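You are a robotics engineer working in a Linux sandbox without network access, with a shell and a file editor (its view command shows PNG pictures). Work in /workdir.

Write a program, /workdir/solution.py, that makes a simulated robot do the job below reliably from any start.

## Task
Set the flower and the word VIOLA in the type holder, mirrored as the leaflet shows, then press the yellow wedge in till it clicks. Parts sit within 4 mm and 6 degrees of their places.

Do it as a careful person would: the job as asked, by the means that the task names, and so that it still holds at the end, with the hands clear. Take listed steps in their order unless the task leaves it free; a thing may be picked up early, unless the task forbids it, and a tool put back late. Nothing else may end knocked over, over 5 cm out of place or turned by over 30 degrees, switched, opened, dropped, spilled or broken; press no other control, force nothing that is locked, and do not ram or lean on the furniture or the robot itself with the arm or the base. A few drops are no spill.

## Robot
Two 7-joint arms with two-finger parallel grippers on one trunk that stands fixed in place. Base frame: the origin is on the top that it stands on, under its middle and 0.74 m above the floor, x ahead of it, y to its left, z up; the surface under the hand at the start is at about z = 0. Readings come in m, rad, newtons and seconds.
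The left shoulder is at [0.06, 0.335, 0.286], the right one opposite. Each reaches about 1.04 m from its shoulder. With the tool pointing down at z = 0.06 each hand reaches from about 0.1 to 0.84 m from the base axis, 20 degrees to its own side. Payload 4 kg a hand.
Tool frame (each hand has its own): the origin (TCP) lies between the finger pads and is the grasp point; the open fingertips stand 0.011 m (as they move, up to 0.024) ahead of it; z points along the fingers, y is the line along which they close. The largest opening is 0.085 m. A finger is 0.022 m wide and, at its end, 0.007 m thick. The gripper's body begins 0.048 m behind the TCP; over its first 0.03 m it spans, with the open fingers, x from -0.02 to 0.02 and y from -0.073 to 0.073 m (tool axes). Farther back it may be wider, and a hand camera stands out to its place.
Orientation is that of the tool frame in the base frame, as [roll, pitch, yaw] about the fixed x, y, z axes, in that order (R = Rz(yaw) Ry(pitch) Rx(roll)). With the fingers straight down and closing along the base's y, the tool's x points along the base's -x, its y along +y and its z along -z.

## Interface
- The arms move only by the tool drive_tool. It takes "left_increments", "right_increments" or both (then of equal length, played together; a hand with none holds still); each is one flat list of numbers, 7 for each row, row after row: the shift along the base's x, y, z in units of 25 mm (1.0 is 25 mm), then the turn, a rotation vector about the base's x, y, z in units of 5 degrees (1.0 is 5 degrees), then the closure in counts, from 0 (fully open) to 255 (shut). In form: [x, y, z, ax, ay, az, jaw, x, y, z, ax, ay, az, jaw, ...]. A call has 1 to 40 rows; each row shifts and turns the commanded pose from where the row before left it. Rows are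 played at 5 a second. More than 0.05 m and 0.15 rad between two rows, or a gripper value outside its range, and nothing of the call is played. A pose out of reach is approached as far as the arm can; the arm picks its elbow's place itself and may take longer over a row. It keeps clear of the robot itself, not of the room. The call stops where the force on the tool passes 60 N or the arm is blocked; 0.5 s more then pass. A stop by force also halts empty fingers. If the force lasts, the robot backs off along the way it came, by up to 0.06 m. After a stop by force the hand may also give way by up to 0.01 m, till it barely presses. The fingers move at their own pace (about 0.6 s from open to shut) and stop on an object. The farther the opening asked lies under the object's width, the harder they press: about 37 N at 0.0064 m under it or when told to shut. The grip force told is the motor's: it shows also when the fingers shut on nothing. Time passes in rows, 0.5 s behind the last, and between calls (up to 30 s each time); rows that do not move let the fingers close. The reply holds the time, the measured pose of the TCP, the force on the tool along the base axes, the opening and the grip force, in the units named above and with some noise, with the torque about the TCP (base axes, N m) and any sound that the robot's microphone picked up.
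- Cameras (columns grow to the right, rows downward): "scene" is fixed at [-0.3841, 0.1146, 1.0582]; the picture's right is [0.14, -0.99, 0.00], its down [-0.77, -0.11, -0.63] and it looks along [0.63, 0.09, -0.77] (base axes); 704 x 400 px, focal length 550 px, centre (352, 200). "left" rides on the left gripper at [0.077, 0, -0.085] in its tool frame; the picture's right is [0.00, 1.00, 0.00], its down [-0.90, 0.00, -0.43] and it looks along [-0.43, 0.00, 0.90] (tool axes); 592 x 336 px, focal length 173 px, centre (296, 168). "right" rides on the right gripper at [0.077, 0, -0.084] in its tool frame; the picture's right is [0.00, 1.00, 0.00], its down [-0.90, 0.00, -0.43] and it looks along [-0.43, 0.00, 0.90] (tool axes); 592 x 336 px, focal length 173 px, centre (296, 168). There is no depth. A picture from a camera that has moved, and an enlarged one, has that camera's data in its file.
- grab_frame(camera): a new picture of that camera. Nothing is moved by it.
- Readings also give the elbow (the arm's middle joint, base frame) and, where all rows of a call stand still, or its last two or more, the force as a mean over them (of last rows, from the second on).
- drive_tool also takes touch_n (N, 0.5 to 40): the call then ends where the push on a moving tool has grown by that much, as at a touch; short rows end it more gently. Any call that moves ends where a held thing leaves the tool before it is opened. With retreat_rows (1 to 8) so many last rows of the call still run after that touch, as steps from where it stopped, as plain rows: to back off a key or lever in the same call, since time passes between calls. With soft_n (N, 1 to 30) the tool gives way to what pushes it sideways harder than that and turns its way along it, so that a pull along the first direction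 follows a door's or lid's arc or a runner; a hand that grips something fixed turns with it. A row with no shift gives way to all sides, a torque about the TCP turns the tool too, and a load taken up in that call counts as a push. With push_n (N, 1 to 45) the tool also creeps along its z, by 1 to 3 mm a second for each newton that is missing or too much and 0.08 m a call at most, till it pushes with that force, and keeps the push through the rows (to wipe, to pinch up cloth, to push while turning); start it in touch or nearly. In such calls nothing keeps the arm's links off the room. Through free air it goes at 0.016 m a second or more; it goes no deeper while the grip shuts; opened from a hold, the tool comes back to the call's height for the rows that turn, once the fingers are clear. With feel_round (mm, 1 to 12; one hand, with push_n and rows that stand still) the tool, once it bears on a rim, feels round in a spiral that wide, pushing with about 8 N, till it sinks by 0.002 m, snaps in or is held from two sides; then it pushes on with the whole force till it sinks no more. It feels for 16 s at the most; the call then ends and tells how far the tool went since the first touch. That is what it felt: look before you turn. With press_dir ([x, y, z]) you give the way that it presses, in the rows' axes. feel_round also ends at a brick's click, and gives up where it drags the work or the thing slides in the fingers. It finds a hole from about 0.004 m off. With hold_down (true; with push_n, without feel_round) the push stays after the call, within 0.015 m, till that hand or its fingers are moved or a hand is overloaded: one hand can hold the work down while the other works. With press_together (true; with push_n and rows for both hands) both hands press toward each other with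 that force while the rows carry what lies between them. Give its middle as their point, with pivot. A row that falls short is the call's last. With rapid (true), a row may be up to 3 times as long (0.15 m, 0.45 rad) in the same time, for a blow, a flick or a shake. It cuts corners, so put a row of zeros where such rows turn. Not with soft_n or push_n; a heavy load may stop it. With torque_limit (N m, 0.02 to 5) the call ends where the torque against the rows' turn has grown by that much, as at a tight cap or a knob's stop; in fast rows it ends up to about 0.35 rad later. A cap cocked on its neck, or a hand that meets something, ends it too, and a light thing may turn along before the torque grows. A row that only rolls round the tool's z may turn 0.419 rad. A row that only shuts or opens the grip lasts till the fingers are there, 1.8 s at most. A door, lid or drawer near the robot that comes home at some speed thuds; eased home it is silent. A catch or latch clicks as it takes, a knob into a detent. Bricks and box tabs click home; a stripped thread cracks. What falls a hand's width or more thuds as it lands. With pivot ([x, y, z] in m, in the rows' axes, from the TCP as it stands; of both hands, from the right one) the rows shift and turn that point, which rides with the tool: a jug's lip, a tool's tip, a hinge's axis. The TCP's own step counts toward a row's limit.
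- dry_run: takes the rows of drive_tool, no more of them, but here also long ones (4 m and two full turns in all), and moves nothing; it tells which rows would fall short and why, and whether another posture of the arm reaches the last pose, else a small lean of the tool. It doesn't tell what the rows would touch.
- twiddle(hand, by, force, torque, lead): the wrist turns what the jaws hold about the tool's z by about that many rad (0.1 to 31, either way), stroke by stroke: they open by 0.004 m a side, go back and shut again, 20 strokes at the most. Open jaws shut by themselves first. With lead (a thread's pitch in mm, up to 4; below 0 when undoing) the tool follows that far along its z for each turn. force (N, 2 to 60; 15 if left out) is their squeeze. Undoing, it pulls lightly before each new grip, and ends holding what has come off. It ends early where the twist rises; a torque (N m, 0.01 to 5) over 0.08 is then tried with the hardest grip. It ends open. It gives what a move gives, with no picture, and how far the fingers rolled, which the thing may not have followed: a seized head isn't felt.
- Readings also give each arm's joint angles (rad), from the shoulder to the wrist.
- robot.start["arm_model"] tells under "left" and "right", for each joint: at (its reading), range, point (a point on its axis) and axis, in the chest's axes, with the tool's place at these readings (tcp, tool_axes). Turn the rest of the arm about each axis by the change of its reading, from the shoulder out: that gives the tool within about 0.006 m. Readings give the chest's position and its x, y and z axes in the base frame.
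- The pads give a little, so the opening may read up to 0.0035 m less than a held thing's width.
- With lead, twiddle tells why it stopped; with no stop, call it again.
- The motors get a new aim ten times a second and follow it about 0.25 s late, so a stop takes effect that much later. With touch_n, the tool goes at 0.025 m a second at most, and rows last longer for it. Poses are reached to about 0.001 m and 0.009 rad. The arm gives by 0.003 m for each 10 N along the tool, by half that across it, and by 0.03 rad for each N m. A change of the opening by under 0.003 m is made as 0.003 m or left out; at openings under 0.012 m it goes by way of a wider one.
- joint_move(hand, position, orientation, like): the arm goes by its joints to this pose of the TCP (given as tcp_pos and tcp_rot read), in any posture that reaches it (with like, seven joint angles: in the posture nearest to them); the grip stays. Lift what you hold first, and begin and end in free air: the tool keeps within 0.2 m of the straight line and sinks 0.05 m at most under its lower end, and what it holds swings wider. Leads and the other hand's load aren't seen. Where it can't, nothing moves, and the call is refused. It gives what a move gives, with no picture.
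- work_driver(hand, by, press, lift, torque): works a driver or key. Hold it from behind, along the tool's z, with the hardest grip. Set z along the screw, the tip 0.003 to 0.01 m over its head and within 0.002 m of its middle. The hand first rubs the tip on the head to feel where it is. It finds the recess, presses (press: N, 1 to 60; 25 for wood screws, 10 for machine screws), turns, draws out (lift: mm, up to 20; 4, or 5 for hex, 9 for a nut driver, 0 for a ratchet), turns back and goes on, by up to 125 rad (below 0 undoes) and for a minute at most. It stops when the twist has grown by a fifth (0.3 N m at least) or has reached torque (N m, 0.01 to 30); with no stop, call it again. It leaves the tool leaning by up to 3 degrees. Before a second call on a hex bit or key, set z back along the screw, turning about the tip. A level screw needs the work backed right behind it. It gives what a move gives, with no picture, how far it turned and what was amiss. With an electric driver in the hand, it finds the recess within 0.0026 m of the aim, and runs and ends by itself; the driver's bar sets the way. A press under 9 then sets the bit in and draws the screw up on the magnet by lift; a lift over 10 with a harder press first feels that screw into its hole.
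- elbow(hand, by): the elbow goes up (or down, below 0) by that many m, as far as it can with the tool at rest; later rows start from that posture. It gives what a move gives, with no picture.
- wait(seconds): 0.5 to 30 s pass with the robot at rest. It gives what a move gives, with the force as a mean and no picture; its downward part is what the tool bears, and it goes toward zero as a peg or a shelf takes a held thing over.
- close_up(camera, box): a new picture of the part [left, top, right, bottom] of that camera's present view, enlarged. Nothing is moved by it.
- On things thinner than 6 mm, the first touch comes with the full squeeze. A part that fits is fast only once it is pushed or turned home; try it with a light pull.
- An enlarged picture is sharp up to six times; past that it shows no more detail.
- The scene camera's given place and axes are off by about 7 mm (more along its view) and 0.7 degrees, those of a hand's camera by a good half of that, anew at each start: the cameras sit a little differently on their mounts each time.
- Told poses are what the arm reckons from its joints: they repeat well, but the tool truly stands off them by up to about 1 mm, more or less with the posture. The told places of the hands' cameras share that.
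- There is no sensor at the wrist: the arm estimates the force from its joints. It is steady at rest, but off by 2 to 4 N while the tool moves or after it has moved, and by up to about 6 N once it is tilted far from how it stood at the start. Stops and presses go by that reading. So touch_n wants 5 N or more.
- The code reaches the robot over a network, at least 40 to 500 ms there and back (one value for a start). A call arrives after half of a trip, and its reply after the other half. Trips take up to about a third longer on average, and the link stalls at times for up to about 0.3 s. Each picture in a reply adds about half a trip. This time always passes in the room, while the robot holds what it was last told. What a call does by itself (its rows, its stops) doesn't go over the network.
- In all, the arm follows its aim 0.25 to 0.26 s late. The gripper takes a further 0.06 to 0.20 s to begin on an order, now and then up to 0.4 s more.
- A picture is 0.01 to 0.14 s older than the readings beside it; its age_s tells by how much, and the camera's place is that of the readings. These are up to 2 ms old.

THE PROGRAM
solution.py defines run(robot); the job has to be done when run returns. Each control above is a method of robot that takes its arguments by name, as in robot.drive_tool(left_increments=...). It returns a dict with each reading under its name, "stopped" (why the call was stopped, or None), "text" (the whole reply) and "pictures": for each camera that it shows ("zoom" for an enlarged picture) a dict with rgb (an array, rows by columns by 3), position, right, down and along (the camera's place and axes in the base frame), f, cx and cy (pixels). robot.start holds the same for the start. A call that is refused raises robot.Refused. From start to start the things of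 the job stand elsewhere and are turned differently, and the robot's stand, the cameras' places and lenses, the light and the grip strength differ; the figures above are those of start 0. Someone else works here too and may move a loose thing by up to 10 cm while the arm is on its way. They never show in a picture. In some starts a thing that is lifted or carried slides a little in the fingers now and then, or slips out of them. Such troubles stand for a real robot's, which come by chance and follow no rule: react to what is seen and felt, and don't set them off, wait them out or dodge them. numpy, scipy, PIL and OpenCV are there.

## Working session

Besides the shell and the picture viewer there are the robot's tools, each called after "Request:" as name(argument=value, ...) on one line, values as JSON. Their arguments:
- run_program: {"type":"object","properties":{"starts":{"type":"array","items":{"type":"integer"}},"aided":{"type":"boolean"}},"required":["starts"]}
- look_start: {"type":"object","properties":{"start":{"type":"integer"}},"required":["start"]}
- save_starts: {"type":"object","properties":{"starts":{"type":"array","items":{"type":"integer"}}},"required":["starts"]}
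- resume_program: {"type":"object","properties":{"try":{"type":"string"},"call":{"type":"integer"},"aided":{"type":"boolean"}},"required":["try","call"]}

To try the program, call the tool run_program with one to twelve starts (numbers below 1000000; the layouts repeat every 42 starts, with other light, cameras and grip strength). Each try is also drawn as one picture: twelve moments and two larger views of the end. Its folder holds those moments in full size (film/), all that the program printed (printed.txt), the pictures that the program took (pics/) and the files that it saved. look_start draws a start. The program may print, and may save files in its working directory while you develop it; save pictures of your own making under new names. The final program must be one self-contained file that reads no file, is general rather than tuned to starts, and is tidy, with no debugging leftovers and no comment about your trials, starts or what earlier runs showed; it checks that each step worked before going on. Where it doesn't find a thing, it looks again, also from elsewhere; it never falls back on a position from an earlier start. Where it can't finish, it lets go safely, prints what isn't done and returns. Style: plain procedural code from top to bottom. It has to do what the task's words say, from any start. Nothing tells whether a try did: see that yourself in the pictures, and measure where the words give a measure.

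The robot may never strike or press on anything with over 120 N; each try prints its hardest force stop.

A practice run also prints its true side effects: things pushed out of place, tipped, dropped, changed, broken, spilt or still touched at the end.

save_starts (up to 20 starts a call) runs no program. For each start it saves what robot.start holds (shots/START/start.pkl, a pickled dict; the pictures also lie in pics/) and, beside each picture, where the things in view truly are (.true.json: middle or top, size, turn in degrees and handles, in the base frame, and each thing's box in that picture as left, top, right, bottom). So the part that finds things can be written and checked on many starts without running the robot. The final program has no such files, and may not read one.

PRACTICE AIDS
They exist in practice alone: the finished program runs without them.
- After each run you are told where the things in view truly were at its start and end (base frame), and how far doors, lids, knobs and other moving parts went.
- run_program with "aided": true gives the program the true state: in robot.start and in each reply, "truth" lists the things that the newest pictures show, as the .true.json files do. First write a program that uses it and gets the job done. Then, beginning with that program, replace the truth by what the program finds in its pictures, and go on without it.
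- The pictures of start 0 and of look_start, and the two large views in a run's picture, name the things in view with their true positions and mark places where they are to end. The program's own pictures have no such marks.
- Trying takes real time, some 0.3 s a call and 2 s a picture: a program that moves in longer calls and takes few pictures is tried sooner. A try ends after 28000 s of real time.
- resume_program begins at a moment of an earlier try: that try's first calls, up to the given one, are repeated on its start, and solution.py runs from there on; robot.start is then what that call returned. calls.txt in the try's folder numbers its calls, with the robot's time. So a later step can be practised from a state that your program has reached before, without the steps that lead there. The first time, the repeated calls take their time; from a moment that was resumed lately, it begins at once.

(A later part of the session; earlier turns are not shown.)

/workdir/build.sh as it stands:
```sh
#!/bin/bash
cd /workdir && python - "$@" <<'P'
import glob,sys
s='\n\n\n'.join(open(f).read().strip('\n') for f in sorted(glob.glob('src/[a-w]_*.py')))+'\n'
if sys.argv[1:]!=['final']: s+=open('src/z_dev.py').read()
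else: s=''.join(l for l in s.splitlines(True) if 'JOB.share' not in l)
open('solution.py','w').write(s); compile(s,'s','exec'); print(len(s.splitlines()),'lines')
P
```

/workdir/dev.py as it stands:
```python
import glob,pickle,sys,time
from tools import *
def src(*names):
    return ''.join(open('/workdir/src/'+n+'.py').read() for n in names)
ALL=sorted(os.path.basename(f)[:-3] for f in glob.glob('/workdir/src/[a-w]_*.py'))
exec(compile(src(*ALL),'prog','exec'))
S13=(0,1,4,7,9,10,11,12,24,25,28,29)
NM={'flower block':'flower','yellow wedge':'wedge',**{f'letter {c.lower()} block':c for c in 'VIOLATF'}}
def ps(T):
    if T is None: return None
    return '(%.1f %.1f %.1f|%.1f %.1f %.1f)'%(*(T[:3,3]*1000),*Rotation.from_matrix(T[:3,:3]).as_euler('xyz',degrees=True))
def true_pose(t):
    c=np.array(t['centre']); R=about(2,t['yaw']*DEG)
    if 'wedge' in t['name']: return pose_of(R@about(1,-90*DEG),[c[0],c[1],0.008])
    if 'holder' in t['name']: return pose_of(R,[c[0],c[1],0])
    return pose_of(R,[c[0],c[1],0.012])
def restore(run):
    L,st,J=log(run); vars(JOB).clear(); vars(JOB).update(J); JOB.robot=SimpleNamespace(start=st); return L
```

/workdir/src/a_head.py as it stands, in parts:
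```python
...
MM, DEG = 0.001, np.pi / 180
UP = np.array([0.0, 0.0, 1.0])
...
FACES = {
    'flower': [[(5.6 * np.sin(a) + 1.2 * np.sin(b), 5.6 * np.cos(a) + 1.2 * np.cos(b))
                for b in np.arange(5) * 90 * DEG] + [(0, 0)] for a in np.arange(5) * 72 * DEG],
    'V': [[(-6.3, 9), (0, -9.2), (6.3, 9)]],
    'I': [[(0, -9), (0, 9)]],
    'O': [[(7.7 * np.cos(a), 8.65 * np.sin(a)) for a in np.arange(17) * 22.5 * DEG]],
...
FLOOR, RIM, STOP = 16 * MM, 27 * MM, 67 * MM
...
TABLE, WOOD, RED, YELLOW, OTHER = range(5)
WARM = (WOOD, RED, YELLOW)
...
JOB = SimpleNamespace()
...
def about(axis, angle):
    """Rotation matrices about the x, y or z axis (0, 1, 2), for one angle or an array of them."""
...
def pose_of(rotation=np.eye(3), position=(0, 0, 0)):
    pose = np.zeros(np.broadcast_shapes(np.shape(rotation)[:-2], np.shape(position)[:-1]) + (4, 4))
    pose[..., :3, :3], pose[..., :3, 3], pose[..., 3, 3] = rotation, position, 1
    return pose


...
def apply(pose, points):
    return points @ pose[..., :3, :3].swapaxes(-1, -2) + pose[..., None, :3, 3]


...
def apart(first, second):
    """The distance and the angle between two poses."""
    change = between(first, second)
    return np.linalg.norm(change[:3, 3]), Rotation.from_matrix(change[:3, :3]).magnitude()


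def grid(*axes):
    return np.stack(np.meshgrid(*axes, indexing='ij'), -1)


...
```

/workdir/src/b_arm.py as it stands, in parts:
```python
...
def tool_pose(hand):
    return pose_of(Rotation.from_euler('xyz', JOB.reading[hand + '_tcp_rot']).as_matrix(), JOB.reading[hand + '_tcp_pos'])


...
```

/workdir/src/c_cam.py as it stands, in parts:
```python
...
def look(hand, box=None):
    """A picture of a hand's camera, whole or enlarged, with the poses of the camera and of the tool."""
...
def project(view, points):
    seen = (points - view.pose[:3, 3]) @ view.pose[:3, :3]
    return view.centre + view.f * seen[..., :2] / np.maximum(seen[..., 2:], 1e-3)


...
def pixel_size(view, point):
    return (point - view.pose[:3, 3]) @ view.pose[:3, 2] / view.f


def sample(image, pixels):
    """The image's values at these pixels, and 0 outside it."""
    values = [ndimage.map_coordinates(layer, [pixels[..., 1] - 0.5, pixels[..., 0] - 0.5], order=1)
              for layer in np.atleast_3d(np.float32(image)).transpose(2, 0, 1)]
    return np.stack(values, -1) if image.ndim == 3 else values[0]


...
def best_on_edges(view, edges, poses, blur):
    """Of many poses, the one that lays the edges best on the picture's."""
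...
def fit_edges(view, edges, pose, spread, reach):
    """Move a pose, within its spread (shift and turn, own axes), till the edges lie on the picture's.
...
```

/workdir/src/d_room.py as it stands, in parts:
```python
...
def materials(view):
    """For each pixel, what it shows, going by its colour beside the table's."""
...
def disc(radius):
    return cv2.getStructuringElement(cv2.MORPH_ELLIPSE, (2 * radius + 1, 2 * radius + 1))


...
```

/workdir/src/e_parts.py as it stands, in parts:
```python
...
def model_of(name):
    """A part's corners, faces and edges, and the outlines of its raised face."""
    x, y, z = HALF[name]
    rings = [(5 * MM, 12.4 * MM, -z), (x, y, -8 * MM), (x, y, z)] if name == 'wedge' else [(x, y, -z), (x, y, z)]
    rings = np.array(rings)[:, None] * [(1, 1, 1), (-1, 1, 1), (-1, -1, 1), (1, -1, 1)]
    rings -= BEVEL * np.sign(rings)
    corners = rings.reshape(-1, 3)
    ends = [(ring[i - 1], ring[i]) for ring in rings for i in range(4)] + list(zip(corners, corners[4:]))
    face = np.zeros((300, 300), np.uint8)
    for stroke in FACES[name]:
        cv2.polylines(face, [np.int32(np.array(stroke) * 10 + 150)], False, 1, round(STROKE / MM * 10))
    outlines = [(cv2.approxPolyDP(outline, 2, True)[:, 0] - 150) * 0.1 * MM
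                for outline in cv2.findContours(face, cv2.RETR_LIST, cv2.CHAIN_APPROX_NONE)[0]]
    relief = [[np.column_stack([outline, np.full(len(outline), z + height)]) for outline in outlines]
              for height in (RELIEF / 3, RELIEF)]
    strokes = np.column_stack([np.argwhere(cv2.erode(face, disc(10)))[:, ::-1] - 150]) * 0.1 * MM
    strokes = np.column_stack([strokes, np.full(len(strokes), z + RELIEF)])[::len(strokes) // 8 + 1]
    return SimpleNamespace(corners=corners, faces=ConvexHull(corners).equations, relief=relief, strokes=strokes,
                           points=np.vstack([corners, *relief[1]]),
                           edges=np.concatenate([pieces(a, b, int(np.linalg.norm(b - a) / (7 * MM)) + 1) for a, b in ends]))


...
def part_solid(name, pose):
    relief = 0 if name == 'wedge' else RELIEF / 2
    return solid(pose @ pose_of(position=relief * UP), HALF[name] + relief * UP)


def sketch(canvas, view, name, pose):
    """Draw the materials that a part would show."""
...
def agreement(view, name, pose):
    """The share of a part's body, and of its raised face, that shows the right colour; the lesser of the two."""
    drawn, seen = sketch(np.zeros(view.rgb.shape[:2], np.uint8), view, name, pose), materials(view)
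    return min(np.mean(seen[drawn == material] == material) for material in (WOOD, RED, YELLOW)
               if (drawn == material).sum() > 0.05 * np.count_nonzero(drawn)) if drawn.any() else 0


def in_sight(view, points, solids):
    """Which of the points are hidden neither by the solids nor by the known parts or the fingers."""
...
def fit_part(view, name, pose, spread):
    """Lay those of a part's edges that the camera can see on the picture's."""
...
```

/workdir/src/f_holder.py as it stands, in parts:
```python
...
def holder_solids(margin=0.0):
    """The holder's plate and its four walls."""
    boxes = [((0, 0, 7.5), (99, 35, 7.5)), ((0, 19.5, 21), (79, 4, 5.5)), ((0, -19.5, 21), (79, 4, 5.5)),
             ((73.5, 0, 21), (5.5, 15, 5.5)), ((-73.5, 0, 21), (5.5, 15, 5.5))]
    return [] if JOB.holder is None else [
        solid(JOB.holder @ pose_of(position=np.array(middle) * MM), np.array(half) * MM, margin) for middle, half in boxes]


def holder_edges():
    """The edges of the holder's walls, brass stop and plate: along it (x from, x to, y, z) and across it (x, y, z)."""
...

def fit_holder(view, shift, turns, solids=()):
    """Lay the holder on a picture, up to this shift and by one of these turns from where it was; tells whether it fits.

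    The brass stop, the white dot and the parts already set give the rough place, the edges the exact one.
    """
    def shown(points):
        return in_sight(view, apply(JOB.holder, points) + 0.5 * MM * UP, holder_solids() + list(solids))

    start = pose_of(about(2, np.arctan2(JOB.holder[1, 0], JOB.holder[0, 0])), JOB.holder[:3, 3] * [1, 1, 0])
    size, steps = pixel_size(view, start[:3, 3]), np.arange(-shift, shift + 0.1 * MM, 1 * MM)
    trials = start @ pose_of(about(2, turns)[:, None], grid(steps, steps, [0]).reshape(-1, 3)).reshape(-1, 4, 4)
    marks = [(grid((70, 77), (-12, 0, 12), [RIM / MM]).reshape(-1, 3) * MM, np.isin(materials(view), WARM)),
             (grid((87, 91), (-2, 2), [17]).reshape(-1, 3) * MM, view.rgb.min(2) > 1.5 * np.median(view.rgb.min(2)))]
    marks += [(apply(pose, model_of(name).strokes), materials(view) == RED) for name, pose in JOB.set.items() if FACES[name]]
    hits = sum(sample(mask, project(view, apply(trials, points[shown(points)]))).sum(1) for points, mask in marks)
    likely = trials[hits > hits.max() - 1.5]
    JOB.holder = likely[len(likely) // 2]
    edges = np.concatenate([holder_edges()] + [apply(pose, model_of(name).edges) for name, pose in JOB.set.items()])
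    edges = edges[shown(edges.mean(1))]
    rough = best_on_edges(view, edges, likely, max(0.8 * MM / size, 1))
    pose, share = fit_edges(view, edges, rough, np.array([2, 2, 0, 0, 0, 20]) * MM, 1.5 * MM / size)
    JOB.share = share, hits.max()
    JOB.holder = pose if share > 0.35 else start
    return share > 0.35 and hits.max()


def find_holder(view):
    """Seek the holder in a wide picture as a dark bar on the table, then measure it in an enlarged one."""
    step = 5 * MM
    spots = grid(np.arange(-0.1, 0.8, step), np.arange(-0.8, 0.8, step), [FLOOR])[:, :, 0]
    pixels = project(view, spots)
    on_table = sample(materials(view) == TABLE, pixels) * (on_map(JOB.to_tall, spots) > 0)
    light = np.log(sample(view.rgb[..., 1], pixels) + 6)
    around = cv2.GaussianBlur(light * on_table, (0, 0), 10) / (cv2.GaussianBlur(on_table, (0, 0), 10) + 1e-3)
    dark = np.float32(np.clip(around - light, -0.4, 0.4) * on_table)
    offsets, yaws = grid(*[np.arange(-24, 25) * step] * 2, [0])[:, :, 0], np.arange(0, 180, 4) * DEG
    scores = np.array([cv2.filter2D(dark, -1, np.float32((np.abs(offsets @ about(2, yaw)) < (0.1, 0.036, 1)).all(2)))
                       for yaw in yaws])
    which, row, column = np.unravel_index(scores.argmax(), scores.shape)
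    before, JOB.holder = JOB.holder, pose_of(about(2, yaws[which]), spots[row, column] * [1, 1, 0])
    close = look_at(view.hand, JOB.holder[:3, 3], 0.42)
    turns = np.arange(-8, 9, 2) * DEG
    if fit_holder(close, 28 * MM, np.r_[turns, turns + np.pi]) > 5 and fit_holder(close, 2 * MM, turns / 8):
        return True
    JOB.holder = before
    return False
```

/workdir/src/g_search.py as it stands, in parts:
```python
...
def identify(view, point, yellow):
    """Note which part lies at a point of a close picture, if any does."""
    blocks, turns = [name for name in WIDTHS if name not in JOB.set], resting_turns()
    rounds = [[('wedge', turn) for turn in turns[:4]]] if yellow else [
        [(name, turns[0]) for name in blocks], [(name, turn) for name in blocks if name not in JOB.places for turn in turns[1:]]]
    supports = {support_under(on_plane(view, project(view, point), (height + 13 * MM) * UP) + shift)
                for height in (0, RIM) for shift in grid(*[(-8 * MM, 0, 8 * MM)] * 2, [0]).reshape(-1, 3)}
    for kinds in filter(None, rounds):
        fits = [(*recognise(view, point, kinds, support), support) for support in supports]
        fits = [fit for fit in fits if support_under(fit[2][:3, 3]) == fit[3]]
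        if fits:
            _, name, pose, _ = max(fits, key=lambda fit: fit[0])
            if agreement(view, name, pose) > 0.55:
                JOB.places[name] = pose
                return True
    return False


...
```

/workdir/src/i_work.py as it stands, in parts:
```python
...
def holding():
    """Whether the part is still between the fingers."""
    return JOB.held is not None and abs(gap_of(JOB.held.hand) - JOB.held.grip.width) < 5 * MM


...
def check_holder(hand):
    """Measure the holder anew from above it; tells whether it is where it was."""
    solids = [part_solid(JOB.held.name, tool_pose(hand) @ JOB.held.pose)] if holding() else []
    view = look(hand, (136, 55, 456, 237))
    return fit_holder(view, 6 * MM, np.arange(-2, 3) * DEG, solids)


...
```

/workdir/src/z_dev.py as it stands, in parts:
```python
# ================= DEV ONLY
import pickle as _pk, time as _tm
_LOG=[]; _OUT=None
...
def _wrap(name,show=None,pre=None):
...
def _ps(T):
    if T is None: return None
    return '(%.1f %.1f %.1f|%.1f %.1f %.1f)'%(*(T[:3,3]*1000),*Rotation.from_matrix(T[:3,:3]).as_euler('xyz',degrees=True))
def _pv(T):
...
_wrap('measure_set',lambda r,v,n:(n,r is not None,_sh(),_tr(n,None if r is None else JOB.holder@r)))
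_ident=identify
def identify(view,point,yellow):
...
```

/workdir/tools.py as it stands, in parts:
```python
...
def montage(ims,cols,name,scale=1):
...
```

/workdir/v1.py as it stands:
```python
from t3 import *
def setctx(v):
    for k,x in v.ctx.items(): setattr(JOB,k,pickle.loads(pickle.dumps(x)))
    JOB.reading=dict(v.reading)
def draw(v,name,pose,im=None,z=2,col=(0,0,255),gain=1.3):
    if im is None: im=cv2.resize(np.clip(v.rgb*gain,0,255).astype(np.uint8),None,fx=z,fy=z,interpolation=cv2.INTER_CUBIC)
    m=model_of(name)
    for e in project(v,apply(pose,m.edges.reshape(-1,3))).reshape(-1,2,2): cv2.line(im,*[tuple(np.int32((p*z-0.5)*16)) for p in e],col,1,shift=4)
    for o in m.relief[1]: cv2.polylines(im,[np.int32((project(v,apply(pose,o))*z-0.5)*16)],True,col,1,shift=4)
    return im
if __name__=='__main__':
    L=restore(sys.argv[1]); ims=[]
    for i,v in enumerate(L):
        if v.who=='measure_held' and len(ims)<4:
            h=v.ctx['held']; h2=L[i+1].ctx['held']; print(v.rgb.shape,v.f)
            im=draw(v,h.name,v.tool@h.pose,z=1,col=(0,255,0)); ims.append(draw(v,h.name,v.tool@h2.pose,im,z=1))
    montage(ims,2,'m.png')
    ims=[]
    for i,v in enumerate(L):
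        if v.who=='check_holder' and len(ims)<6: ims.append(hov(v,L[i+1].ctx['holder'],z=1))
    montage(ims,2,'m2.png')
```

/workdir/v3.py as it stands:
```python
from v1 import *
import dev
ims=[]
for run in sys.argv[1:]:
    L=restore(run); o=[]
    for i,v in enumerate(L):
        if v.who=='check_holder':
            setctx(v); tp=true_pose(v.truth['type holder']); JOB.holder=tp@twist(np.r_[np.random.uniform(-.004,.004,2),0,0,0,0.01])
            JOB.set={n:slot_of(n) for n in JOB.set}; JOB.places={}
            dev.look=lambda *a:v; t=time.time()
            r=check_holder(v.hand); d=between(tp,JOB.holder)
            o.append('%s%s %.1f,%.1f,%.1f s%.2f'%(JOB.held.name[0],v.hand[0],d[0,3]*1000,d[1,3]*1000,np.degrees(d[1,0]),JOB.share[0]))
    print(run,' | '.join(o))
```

```bash
cd /workdir && python - <<'E'
def sub(f,a,b):
    s=open(f).read(); assert a in s,(f,a); open(f,'w').write(s.replace(a,b))
s=open('src/f_holder.py').read()
a=s.index('def fit_holder'); b=s.index('def find_holder')
s=s[:a]+'''def fit_holder(view, shift, turns):
    """Lay the holder on a picture, up to this shift and by one of these turns from where it was.

    The brass stop, the white dot and the letters already set give the rough place, the edges the exact
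    one. Tells on how many spots the colours were right, or 0 if the edges do not fit.
    """
    def shown(points):
        return in_sight(view, apply(JOB.holder, points) + 0.5 * MM * UP, solids)

    start, solids, seen, light = JOB.holder, holder_solids(), materials(view), view.rgb.min(2)
    covered = np.zeros(seen.shape, np.uint8)
    if JOB.held:
        solids.append(part_solid(JOB.held.name, view.tool @ JOB.held.pose))
        covered = cv2.dilate(sketch(covered, view, JOB.held.name, view.tool @ JOB.held.pose), disc(3))
    size, steps = pixel_size(view, start[:3, 3]), np.arange(-shift, shift + 0.1 * MM, 1 * MM)
    trials = start @ pose_of(about(2, turns)[:, None], grid(steps, steps, [0]).reshape(-1, 3)).reshape(-1, 4, 4)
    marks = [(grid((70, 77), (-12, 0, 12), [RIM / MM]).reshape(-1, 3) * MM, np.isin(seen, WARM)),
             (grid((87, 91), (-2, 2), [17]).reshape(-1, 3) * MM, light > 1.5 * np.median(light))]
    marks += [(apply(pose, model_of(name).strokes), seen == RED) for name, pose in JOB.set.items() if FACES[name]]
    hits = sum(sample(mask & (covered == 0), project(view, apply(trials, points[shown(points)]))).sum(1)
               for points, mask in marks)
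    likely = trials[hits > hits.max() - 1.5]
    JOB.holder = likely[len(likely) // 2]
    solids[:5] = holder_solids()
    edges = np.concatenate([holder_edges()] + [apply(pose, model_of(name).edges) for name, pose in JOB.set.items()])
    edges = edges[shown(edges.mean(1))]
    rough = best_on_edges(view, edges, likely, max(0.8 * MM / size, 1))
    pose, share = fit_edges(view, edges, rough, np.array([2, 2, 0, 0, 0, 20]) * MM, 1.5 * MM / size)
    JOB.share = share, hits.max()
    JOB.holder = pose if share > 0.35 else start
    return share > 0.35 and hits.max()


'''+s[b:]
s=s.replace("apply(JOB.holder, points) + 0.5 * MM * UP, solids)","apply(JOB.holder, points) + 0.5 * MM * UP, holder_solids() + in_hand)").replace("    solids[:5] = holder_solids()\n","").replace("start, solids, seen, light = JOB.holder, holder_solids(), materials(view), view.rgb.min(2)\n    covered = np.zeros(seen.shape, np.uint8)","start, seen, light = JOB.holder, materials(view), view.rgb.min(2)\n    in_hand, covered = [], np.zeros(seen.shape, np.uint8)").replace("solids.append(part_solid(JOB.held.name, view.tool @ JOB.held.pose))","in_hand = [part_solid(JOB.held.name, view.tool @ JOB.held.pose)]")
open('src/f_holder.py','w').write(s)
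sub('src/i_work.py','''    solids = [part_solid(JOB.held.name, tool_pose(hand) @ JOB.held.pose)] if holding() else []
    view = look(hand, (136, 55, 456, 237))
    return fit_holder(view, 6 * MM, np.arange(-2, 3) * DEG, solids)
''','''    return fit_holder(look(hand, (120, 25, 472, 225)), 6 * MM, np.arange(-2, 3) * DEG)
''')
sub('src/e_parts.py',"strokes = np.column_stack([np.argwhere(cv2.erode(face, disc(10)))[:, ::-1] - 150]) * 0.1 * MM","strokes = (np.argwhere(cv2.erode(face, disc(10)))[:, ::-1] - 150) * 0.1 * MM")
E
for i in 1 2 3 4; do python v3.py 014_start0; done
```

```text
014_start0 fl -2.6,-0.1,0.6 s0.74 | Vr 1.4,0.9,-0.0 s0.52 | Ir 1.7,0.7,-0.2 s0.50 | Or -1.3,0.5,0.4 s0.59 | Lr 0.9,0.4,0.5 s0.55 | Lr 1.1,0.2,0.7 s0.59 | Lr 0.6,1.5,0.3 s0.55 | Lr 0.6,0.7,0.4 s0.54 | Lr 1.1,0.5,0.4 s0.55 | Lr 0.6,0.5,0.5 s0.59
014_start0 fl -1.7,-0.1,0.6 s0.75 | Vr 1.4,0.8,-0.0 s0.52 | Ir 1.7,0.6,-0.1 s0.49 | Or -1.3,0.3,0.1 s0.58 | Lr 1.0,0.4,0.5 s0.57 | Lr 1.1,0.4,0.5 s0.58 | Lr 0.5,1.5,0.4 s0.56 | Lr 0.6,0.6,0.5 s0.56 | Lr 1.1,0.2,0.7 s0.58 | Lr 0.6,0.5,0.5 s0.59
014_start0 fl -1.7,-0.1,0.6 s0.76 | Vr 1.4,0.9,0.0 s0.49 | Ir 1.7,1.0,-0.5 s0.52 | Or -1.3,0.7,0.4 s0.51 | Lr 0.9,0.4,0.5 s0.55 | Lr 1.1,0.3,0.7 s0.58 | Lr 0.6,1.5,0.4 s0.55 | Lr 0.6,0.5,0.6 s0.58 | Lr 1.1,0.3,0.7 s0.59 | Lr 0.6,0.4,0.5 s0.59
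014_start0 fl -0.8,-0.1,0.6 s0.80 | Vr 1.4,0.8,-0.0 s0.51 | Ir 1.6,-0.4,1.4 s0.54 | Or -1.3,0.7,0.7 s0.56 | Lr 1.0,0.4,0.5 s0.59 | Lr 1.1,0.5,0.4 s0.58 | Lr 0.5,1.5,0.4 s0.57 | Lr 0.6,0.3,0.9 s0.55 | Lr 1.1,0.5,0.4 s0.55 | Lr 0.6,0.4,0.5 s0.59
```

```bash
cd /workdir && cat > v4.py <<'E'
from v1 import *
L=restore('014_start0')
montage([L[4].rgb,L[5].rgb,L[16].rgb,L[17].rgb],2,'m.png')
E
python v4.py
```

```text
(no output)
```

View /workdir/m.png

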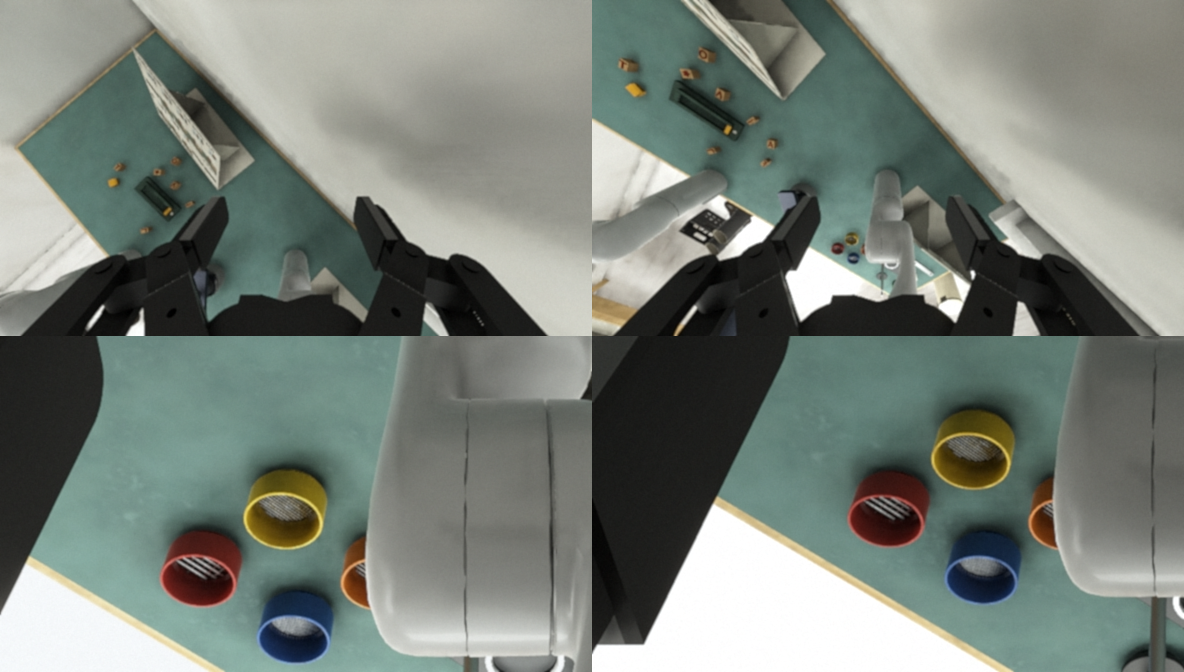

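```bash
cd /workdir && python - <<'E'
def sub(f,a,b):
    s=open(f).read(); assert a in s,(f,a); open(f,'w').write(s.replace(a,b))
sub('src/g_search.py','''            if agreement(view, name, pose) > 0.55:
                JOB.places[name] = pose
''','''            nearer_twin = apart(JOB.holder, JOB.places.get(name, pose))[0] < apart(JOB.holder, pose)[0] - 0.15
            if agreement(view, name, pose) > (0.7 if yellow else 0.55) and not nearer_twin:
                JOB.places[name] = pose
''')
sub('src/z_dev.py',"    return '(%.1f %.1f %.1f|%.1f %.1f %.1f)'%(*(T[:3,3]*1000),*Rotation.from_matrix(T[:3,:3]).as_euler('xyz',degrees=True))","    return '(%.1f %.1f %.1f|%.1f %.1f %.1f)'%(*(T[:3,3]*1000),*Rotation.from_matrix(T[:3,:3]).as_euler('xyz',degrees=True))")
sub('src/z_dev.py',"import pickle as _pk, time as _tm","import pickle as _pk, time as _tm, warnings as _wn\n_wn.simplefilter('ignore',UserWarning)")
sub('src/z_dev.py',"_ident=identify","""_wrap('recognise',lambda r,v,p,k,s:(r[1],len(k),s,round(r[0]*1e6),round(float(agreement(v,r[1],r[2])),2),round(float(fit_part(v,r[1],r[2],np.zeros(6))[1]),2)))
_ident=identify""")
E
./build.sh
```

```text
1343 lines
```

Request:
run_program(starts=[0,7], aided=true)

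```text
start 0: the program ran to its end; ended at 641 s after 430 calls; force stops 0; side effects: none; picture: runs/015_start0/film.png
truly, at the start (base frame, m): type holder middle [0.308, 0.234, 0.014], turned -132.0 degrees; flower block middle [0.416, 0.234, 0.013], turned 175.0 degrees; letter v block middle [0.363, 0.163, 0.013], turned 55.0 degrees; letter i block middle [0.286, 0.096, 0.013], turned -150.0 degrees; letter o block middle [0.461, 0.166, 0.013], turned 60.0 degrees; letter l block middle [0.185, 0.266, 0.013], turned 13.0 degrees; letter a block middle [0.21, 0.057, 0.013], turned -108.0 degrees; yellow wedge middle [0.374, 0.421, 0.008], turned -67.0 degrees; leaflet middle [0.567, 0.051, 0.133], turned -140.0 degrees; letter t block middle [0.437, 0.397, 0.013], turned -131.0 degrees; letter f block middle [0.14, 0.1, 0.013], turned -141.0 degrees
truly, at the end (base frame, m): type holder middle [0.308, 0.234, 0.014], turned -132.0 degrees; flower block middle [0.27, 0.192, 0.029], turned -132.0 degrees; letter v block middle [0.285, 0.208, 0.029], turned -132.0 degrees; letter i block middle [0.296, 0.22, 0.029], turned -132.0 degrees; letter o block middle [0.308, 0.234, 0.029], turned 48.0 degrees; letter l block middle [0.321, 0.248, 0.029], turned -132.0 degrees; letter a block middle [0.334, 0.263, 0.029], turned -132.0 degrees; yellow wedge middle [0.246, -0.142, 0.015], turned 29.0 degrees
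Not done, because the wedge could not be set. Still to set: wedge.

start 7: the program ran to its end; ended at 397 s after 234 calls; force stops 0; side effects: none; picture: runs/015_start7/film.png
truly, at the start (base frame, m): type holder middle [0.223, 0.421, 0.014], turned 51.0 degrees; flower block middle [0.298, 0.248, 0.013], turned 69.0 degrees; letter v block middle [0.438, 0.08, 0.013], turned -115.0 degrees; letter i block middle [0.413, 0.22, 0.013], turned -165.0 degrees; letter o block middle [0.349, 0.126, 0.013], turned 6.0 degrees; letter l block middle [0.303, 0.321, 0.013], turned 86.0 degrees; letter a block middle [0.198, 0.122, 0.013], turned 11.0 degrees; yellow wedge middle [0.126, 0.177, 0.008], turned 147.0 degrees; leaflet middle [0.599, 0.02, 0.133], turned -131.0 degrees; letter t block middle [0.437, 0.397, 0.013], turned -131.0 degrees; letter f block middle [0.14, 0.1, 0.013], turned -141.0 degrees
truly, at the end (base frame, m): type holder middle [0.223, 0.421, 0.014], turned 51.0 degrees; flower block middle [0.258, 0.465, 0.029], turned 51.0 degrees; letter v block middle [0.448, 0.301, 0.013], turned 60.0 degrees; letter i block middle [0.413, 0.22, 0.013], turned -165.0 degrees; letter o block middle [0.349, 0.126, 0.013], turned 6.0 degrees; letter l block middle [0.303, 0.321, 0.013], turned 86.0 degrees; letter a block middle [0.198, 0.122, 0.013], turned 11.0 degrees; yellow wedge middle [0.126, 0.177, 0.008], turned 147.0 degrees
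Not done, because the V could not be set. Still to set: V, I, O, L, A, wedge.
```

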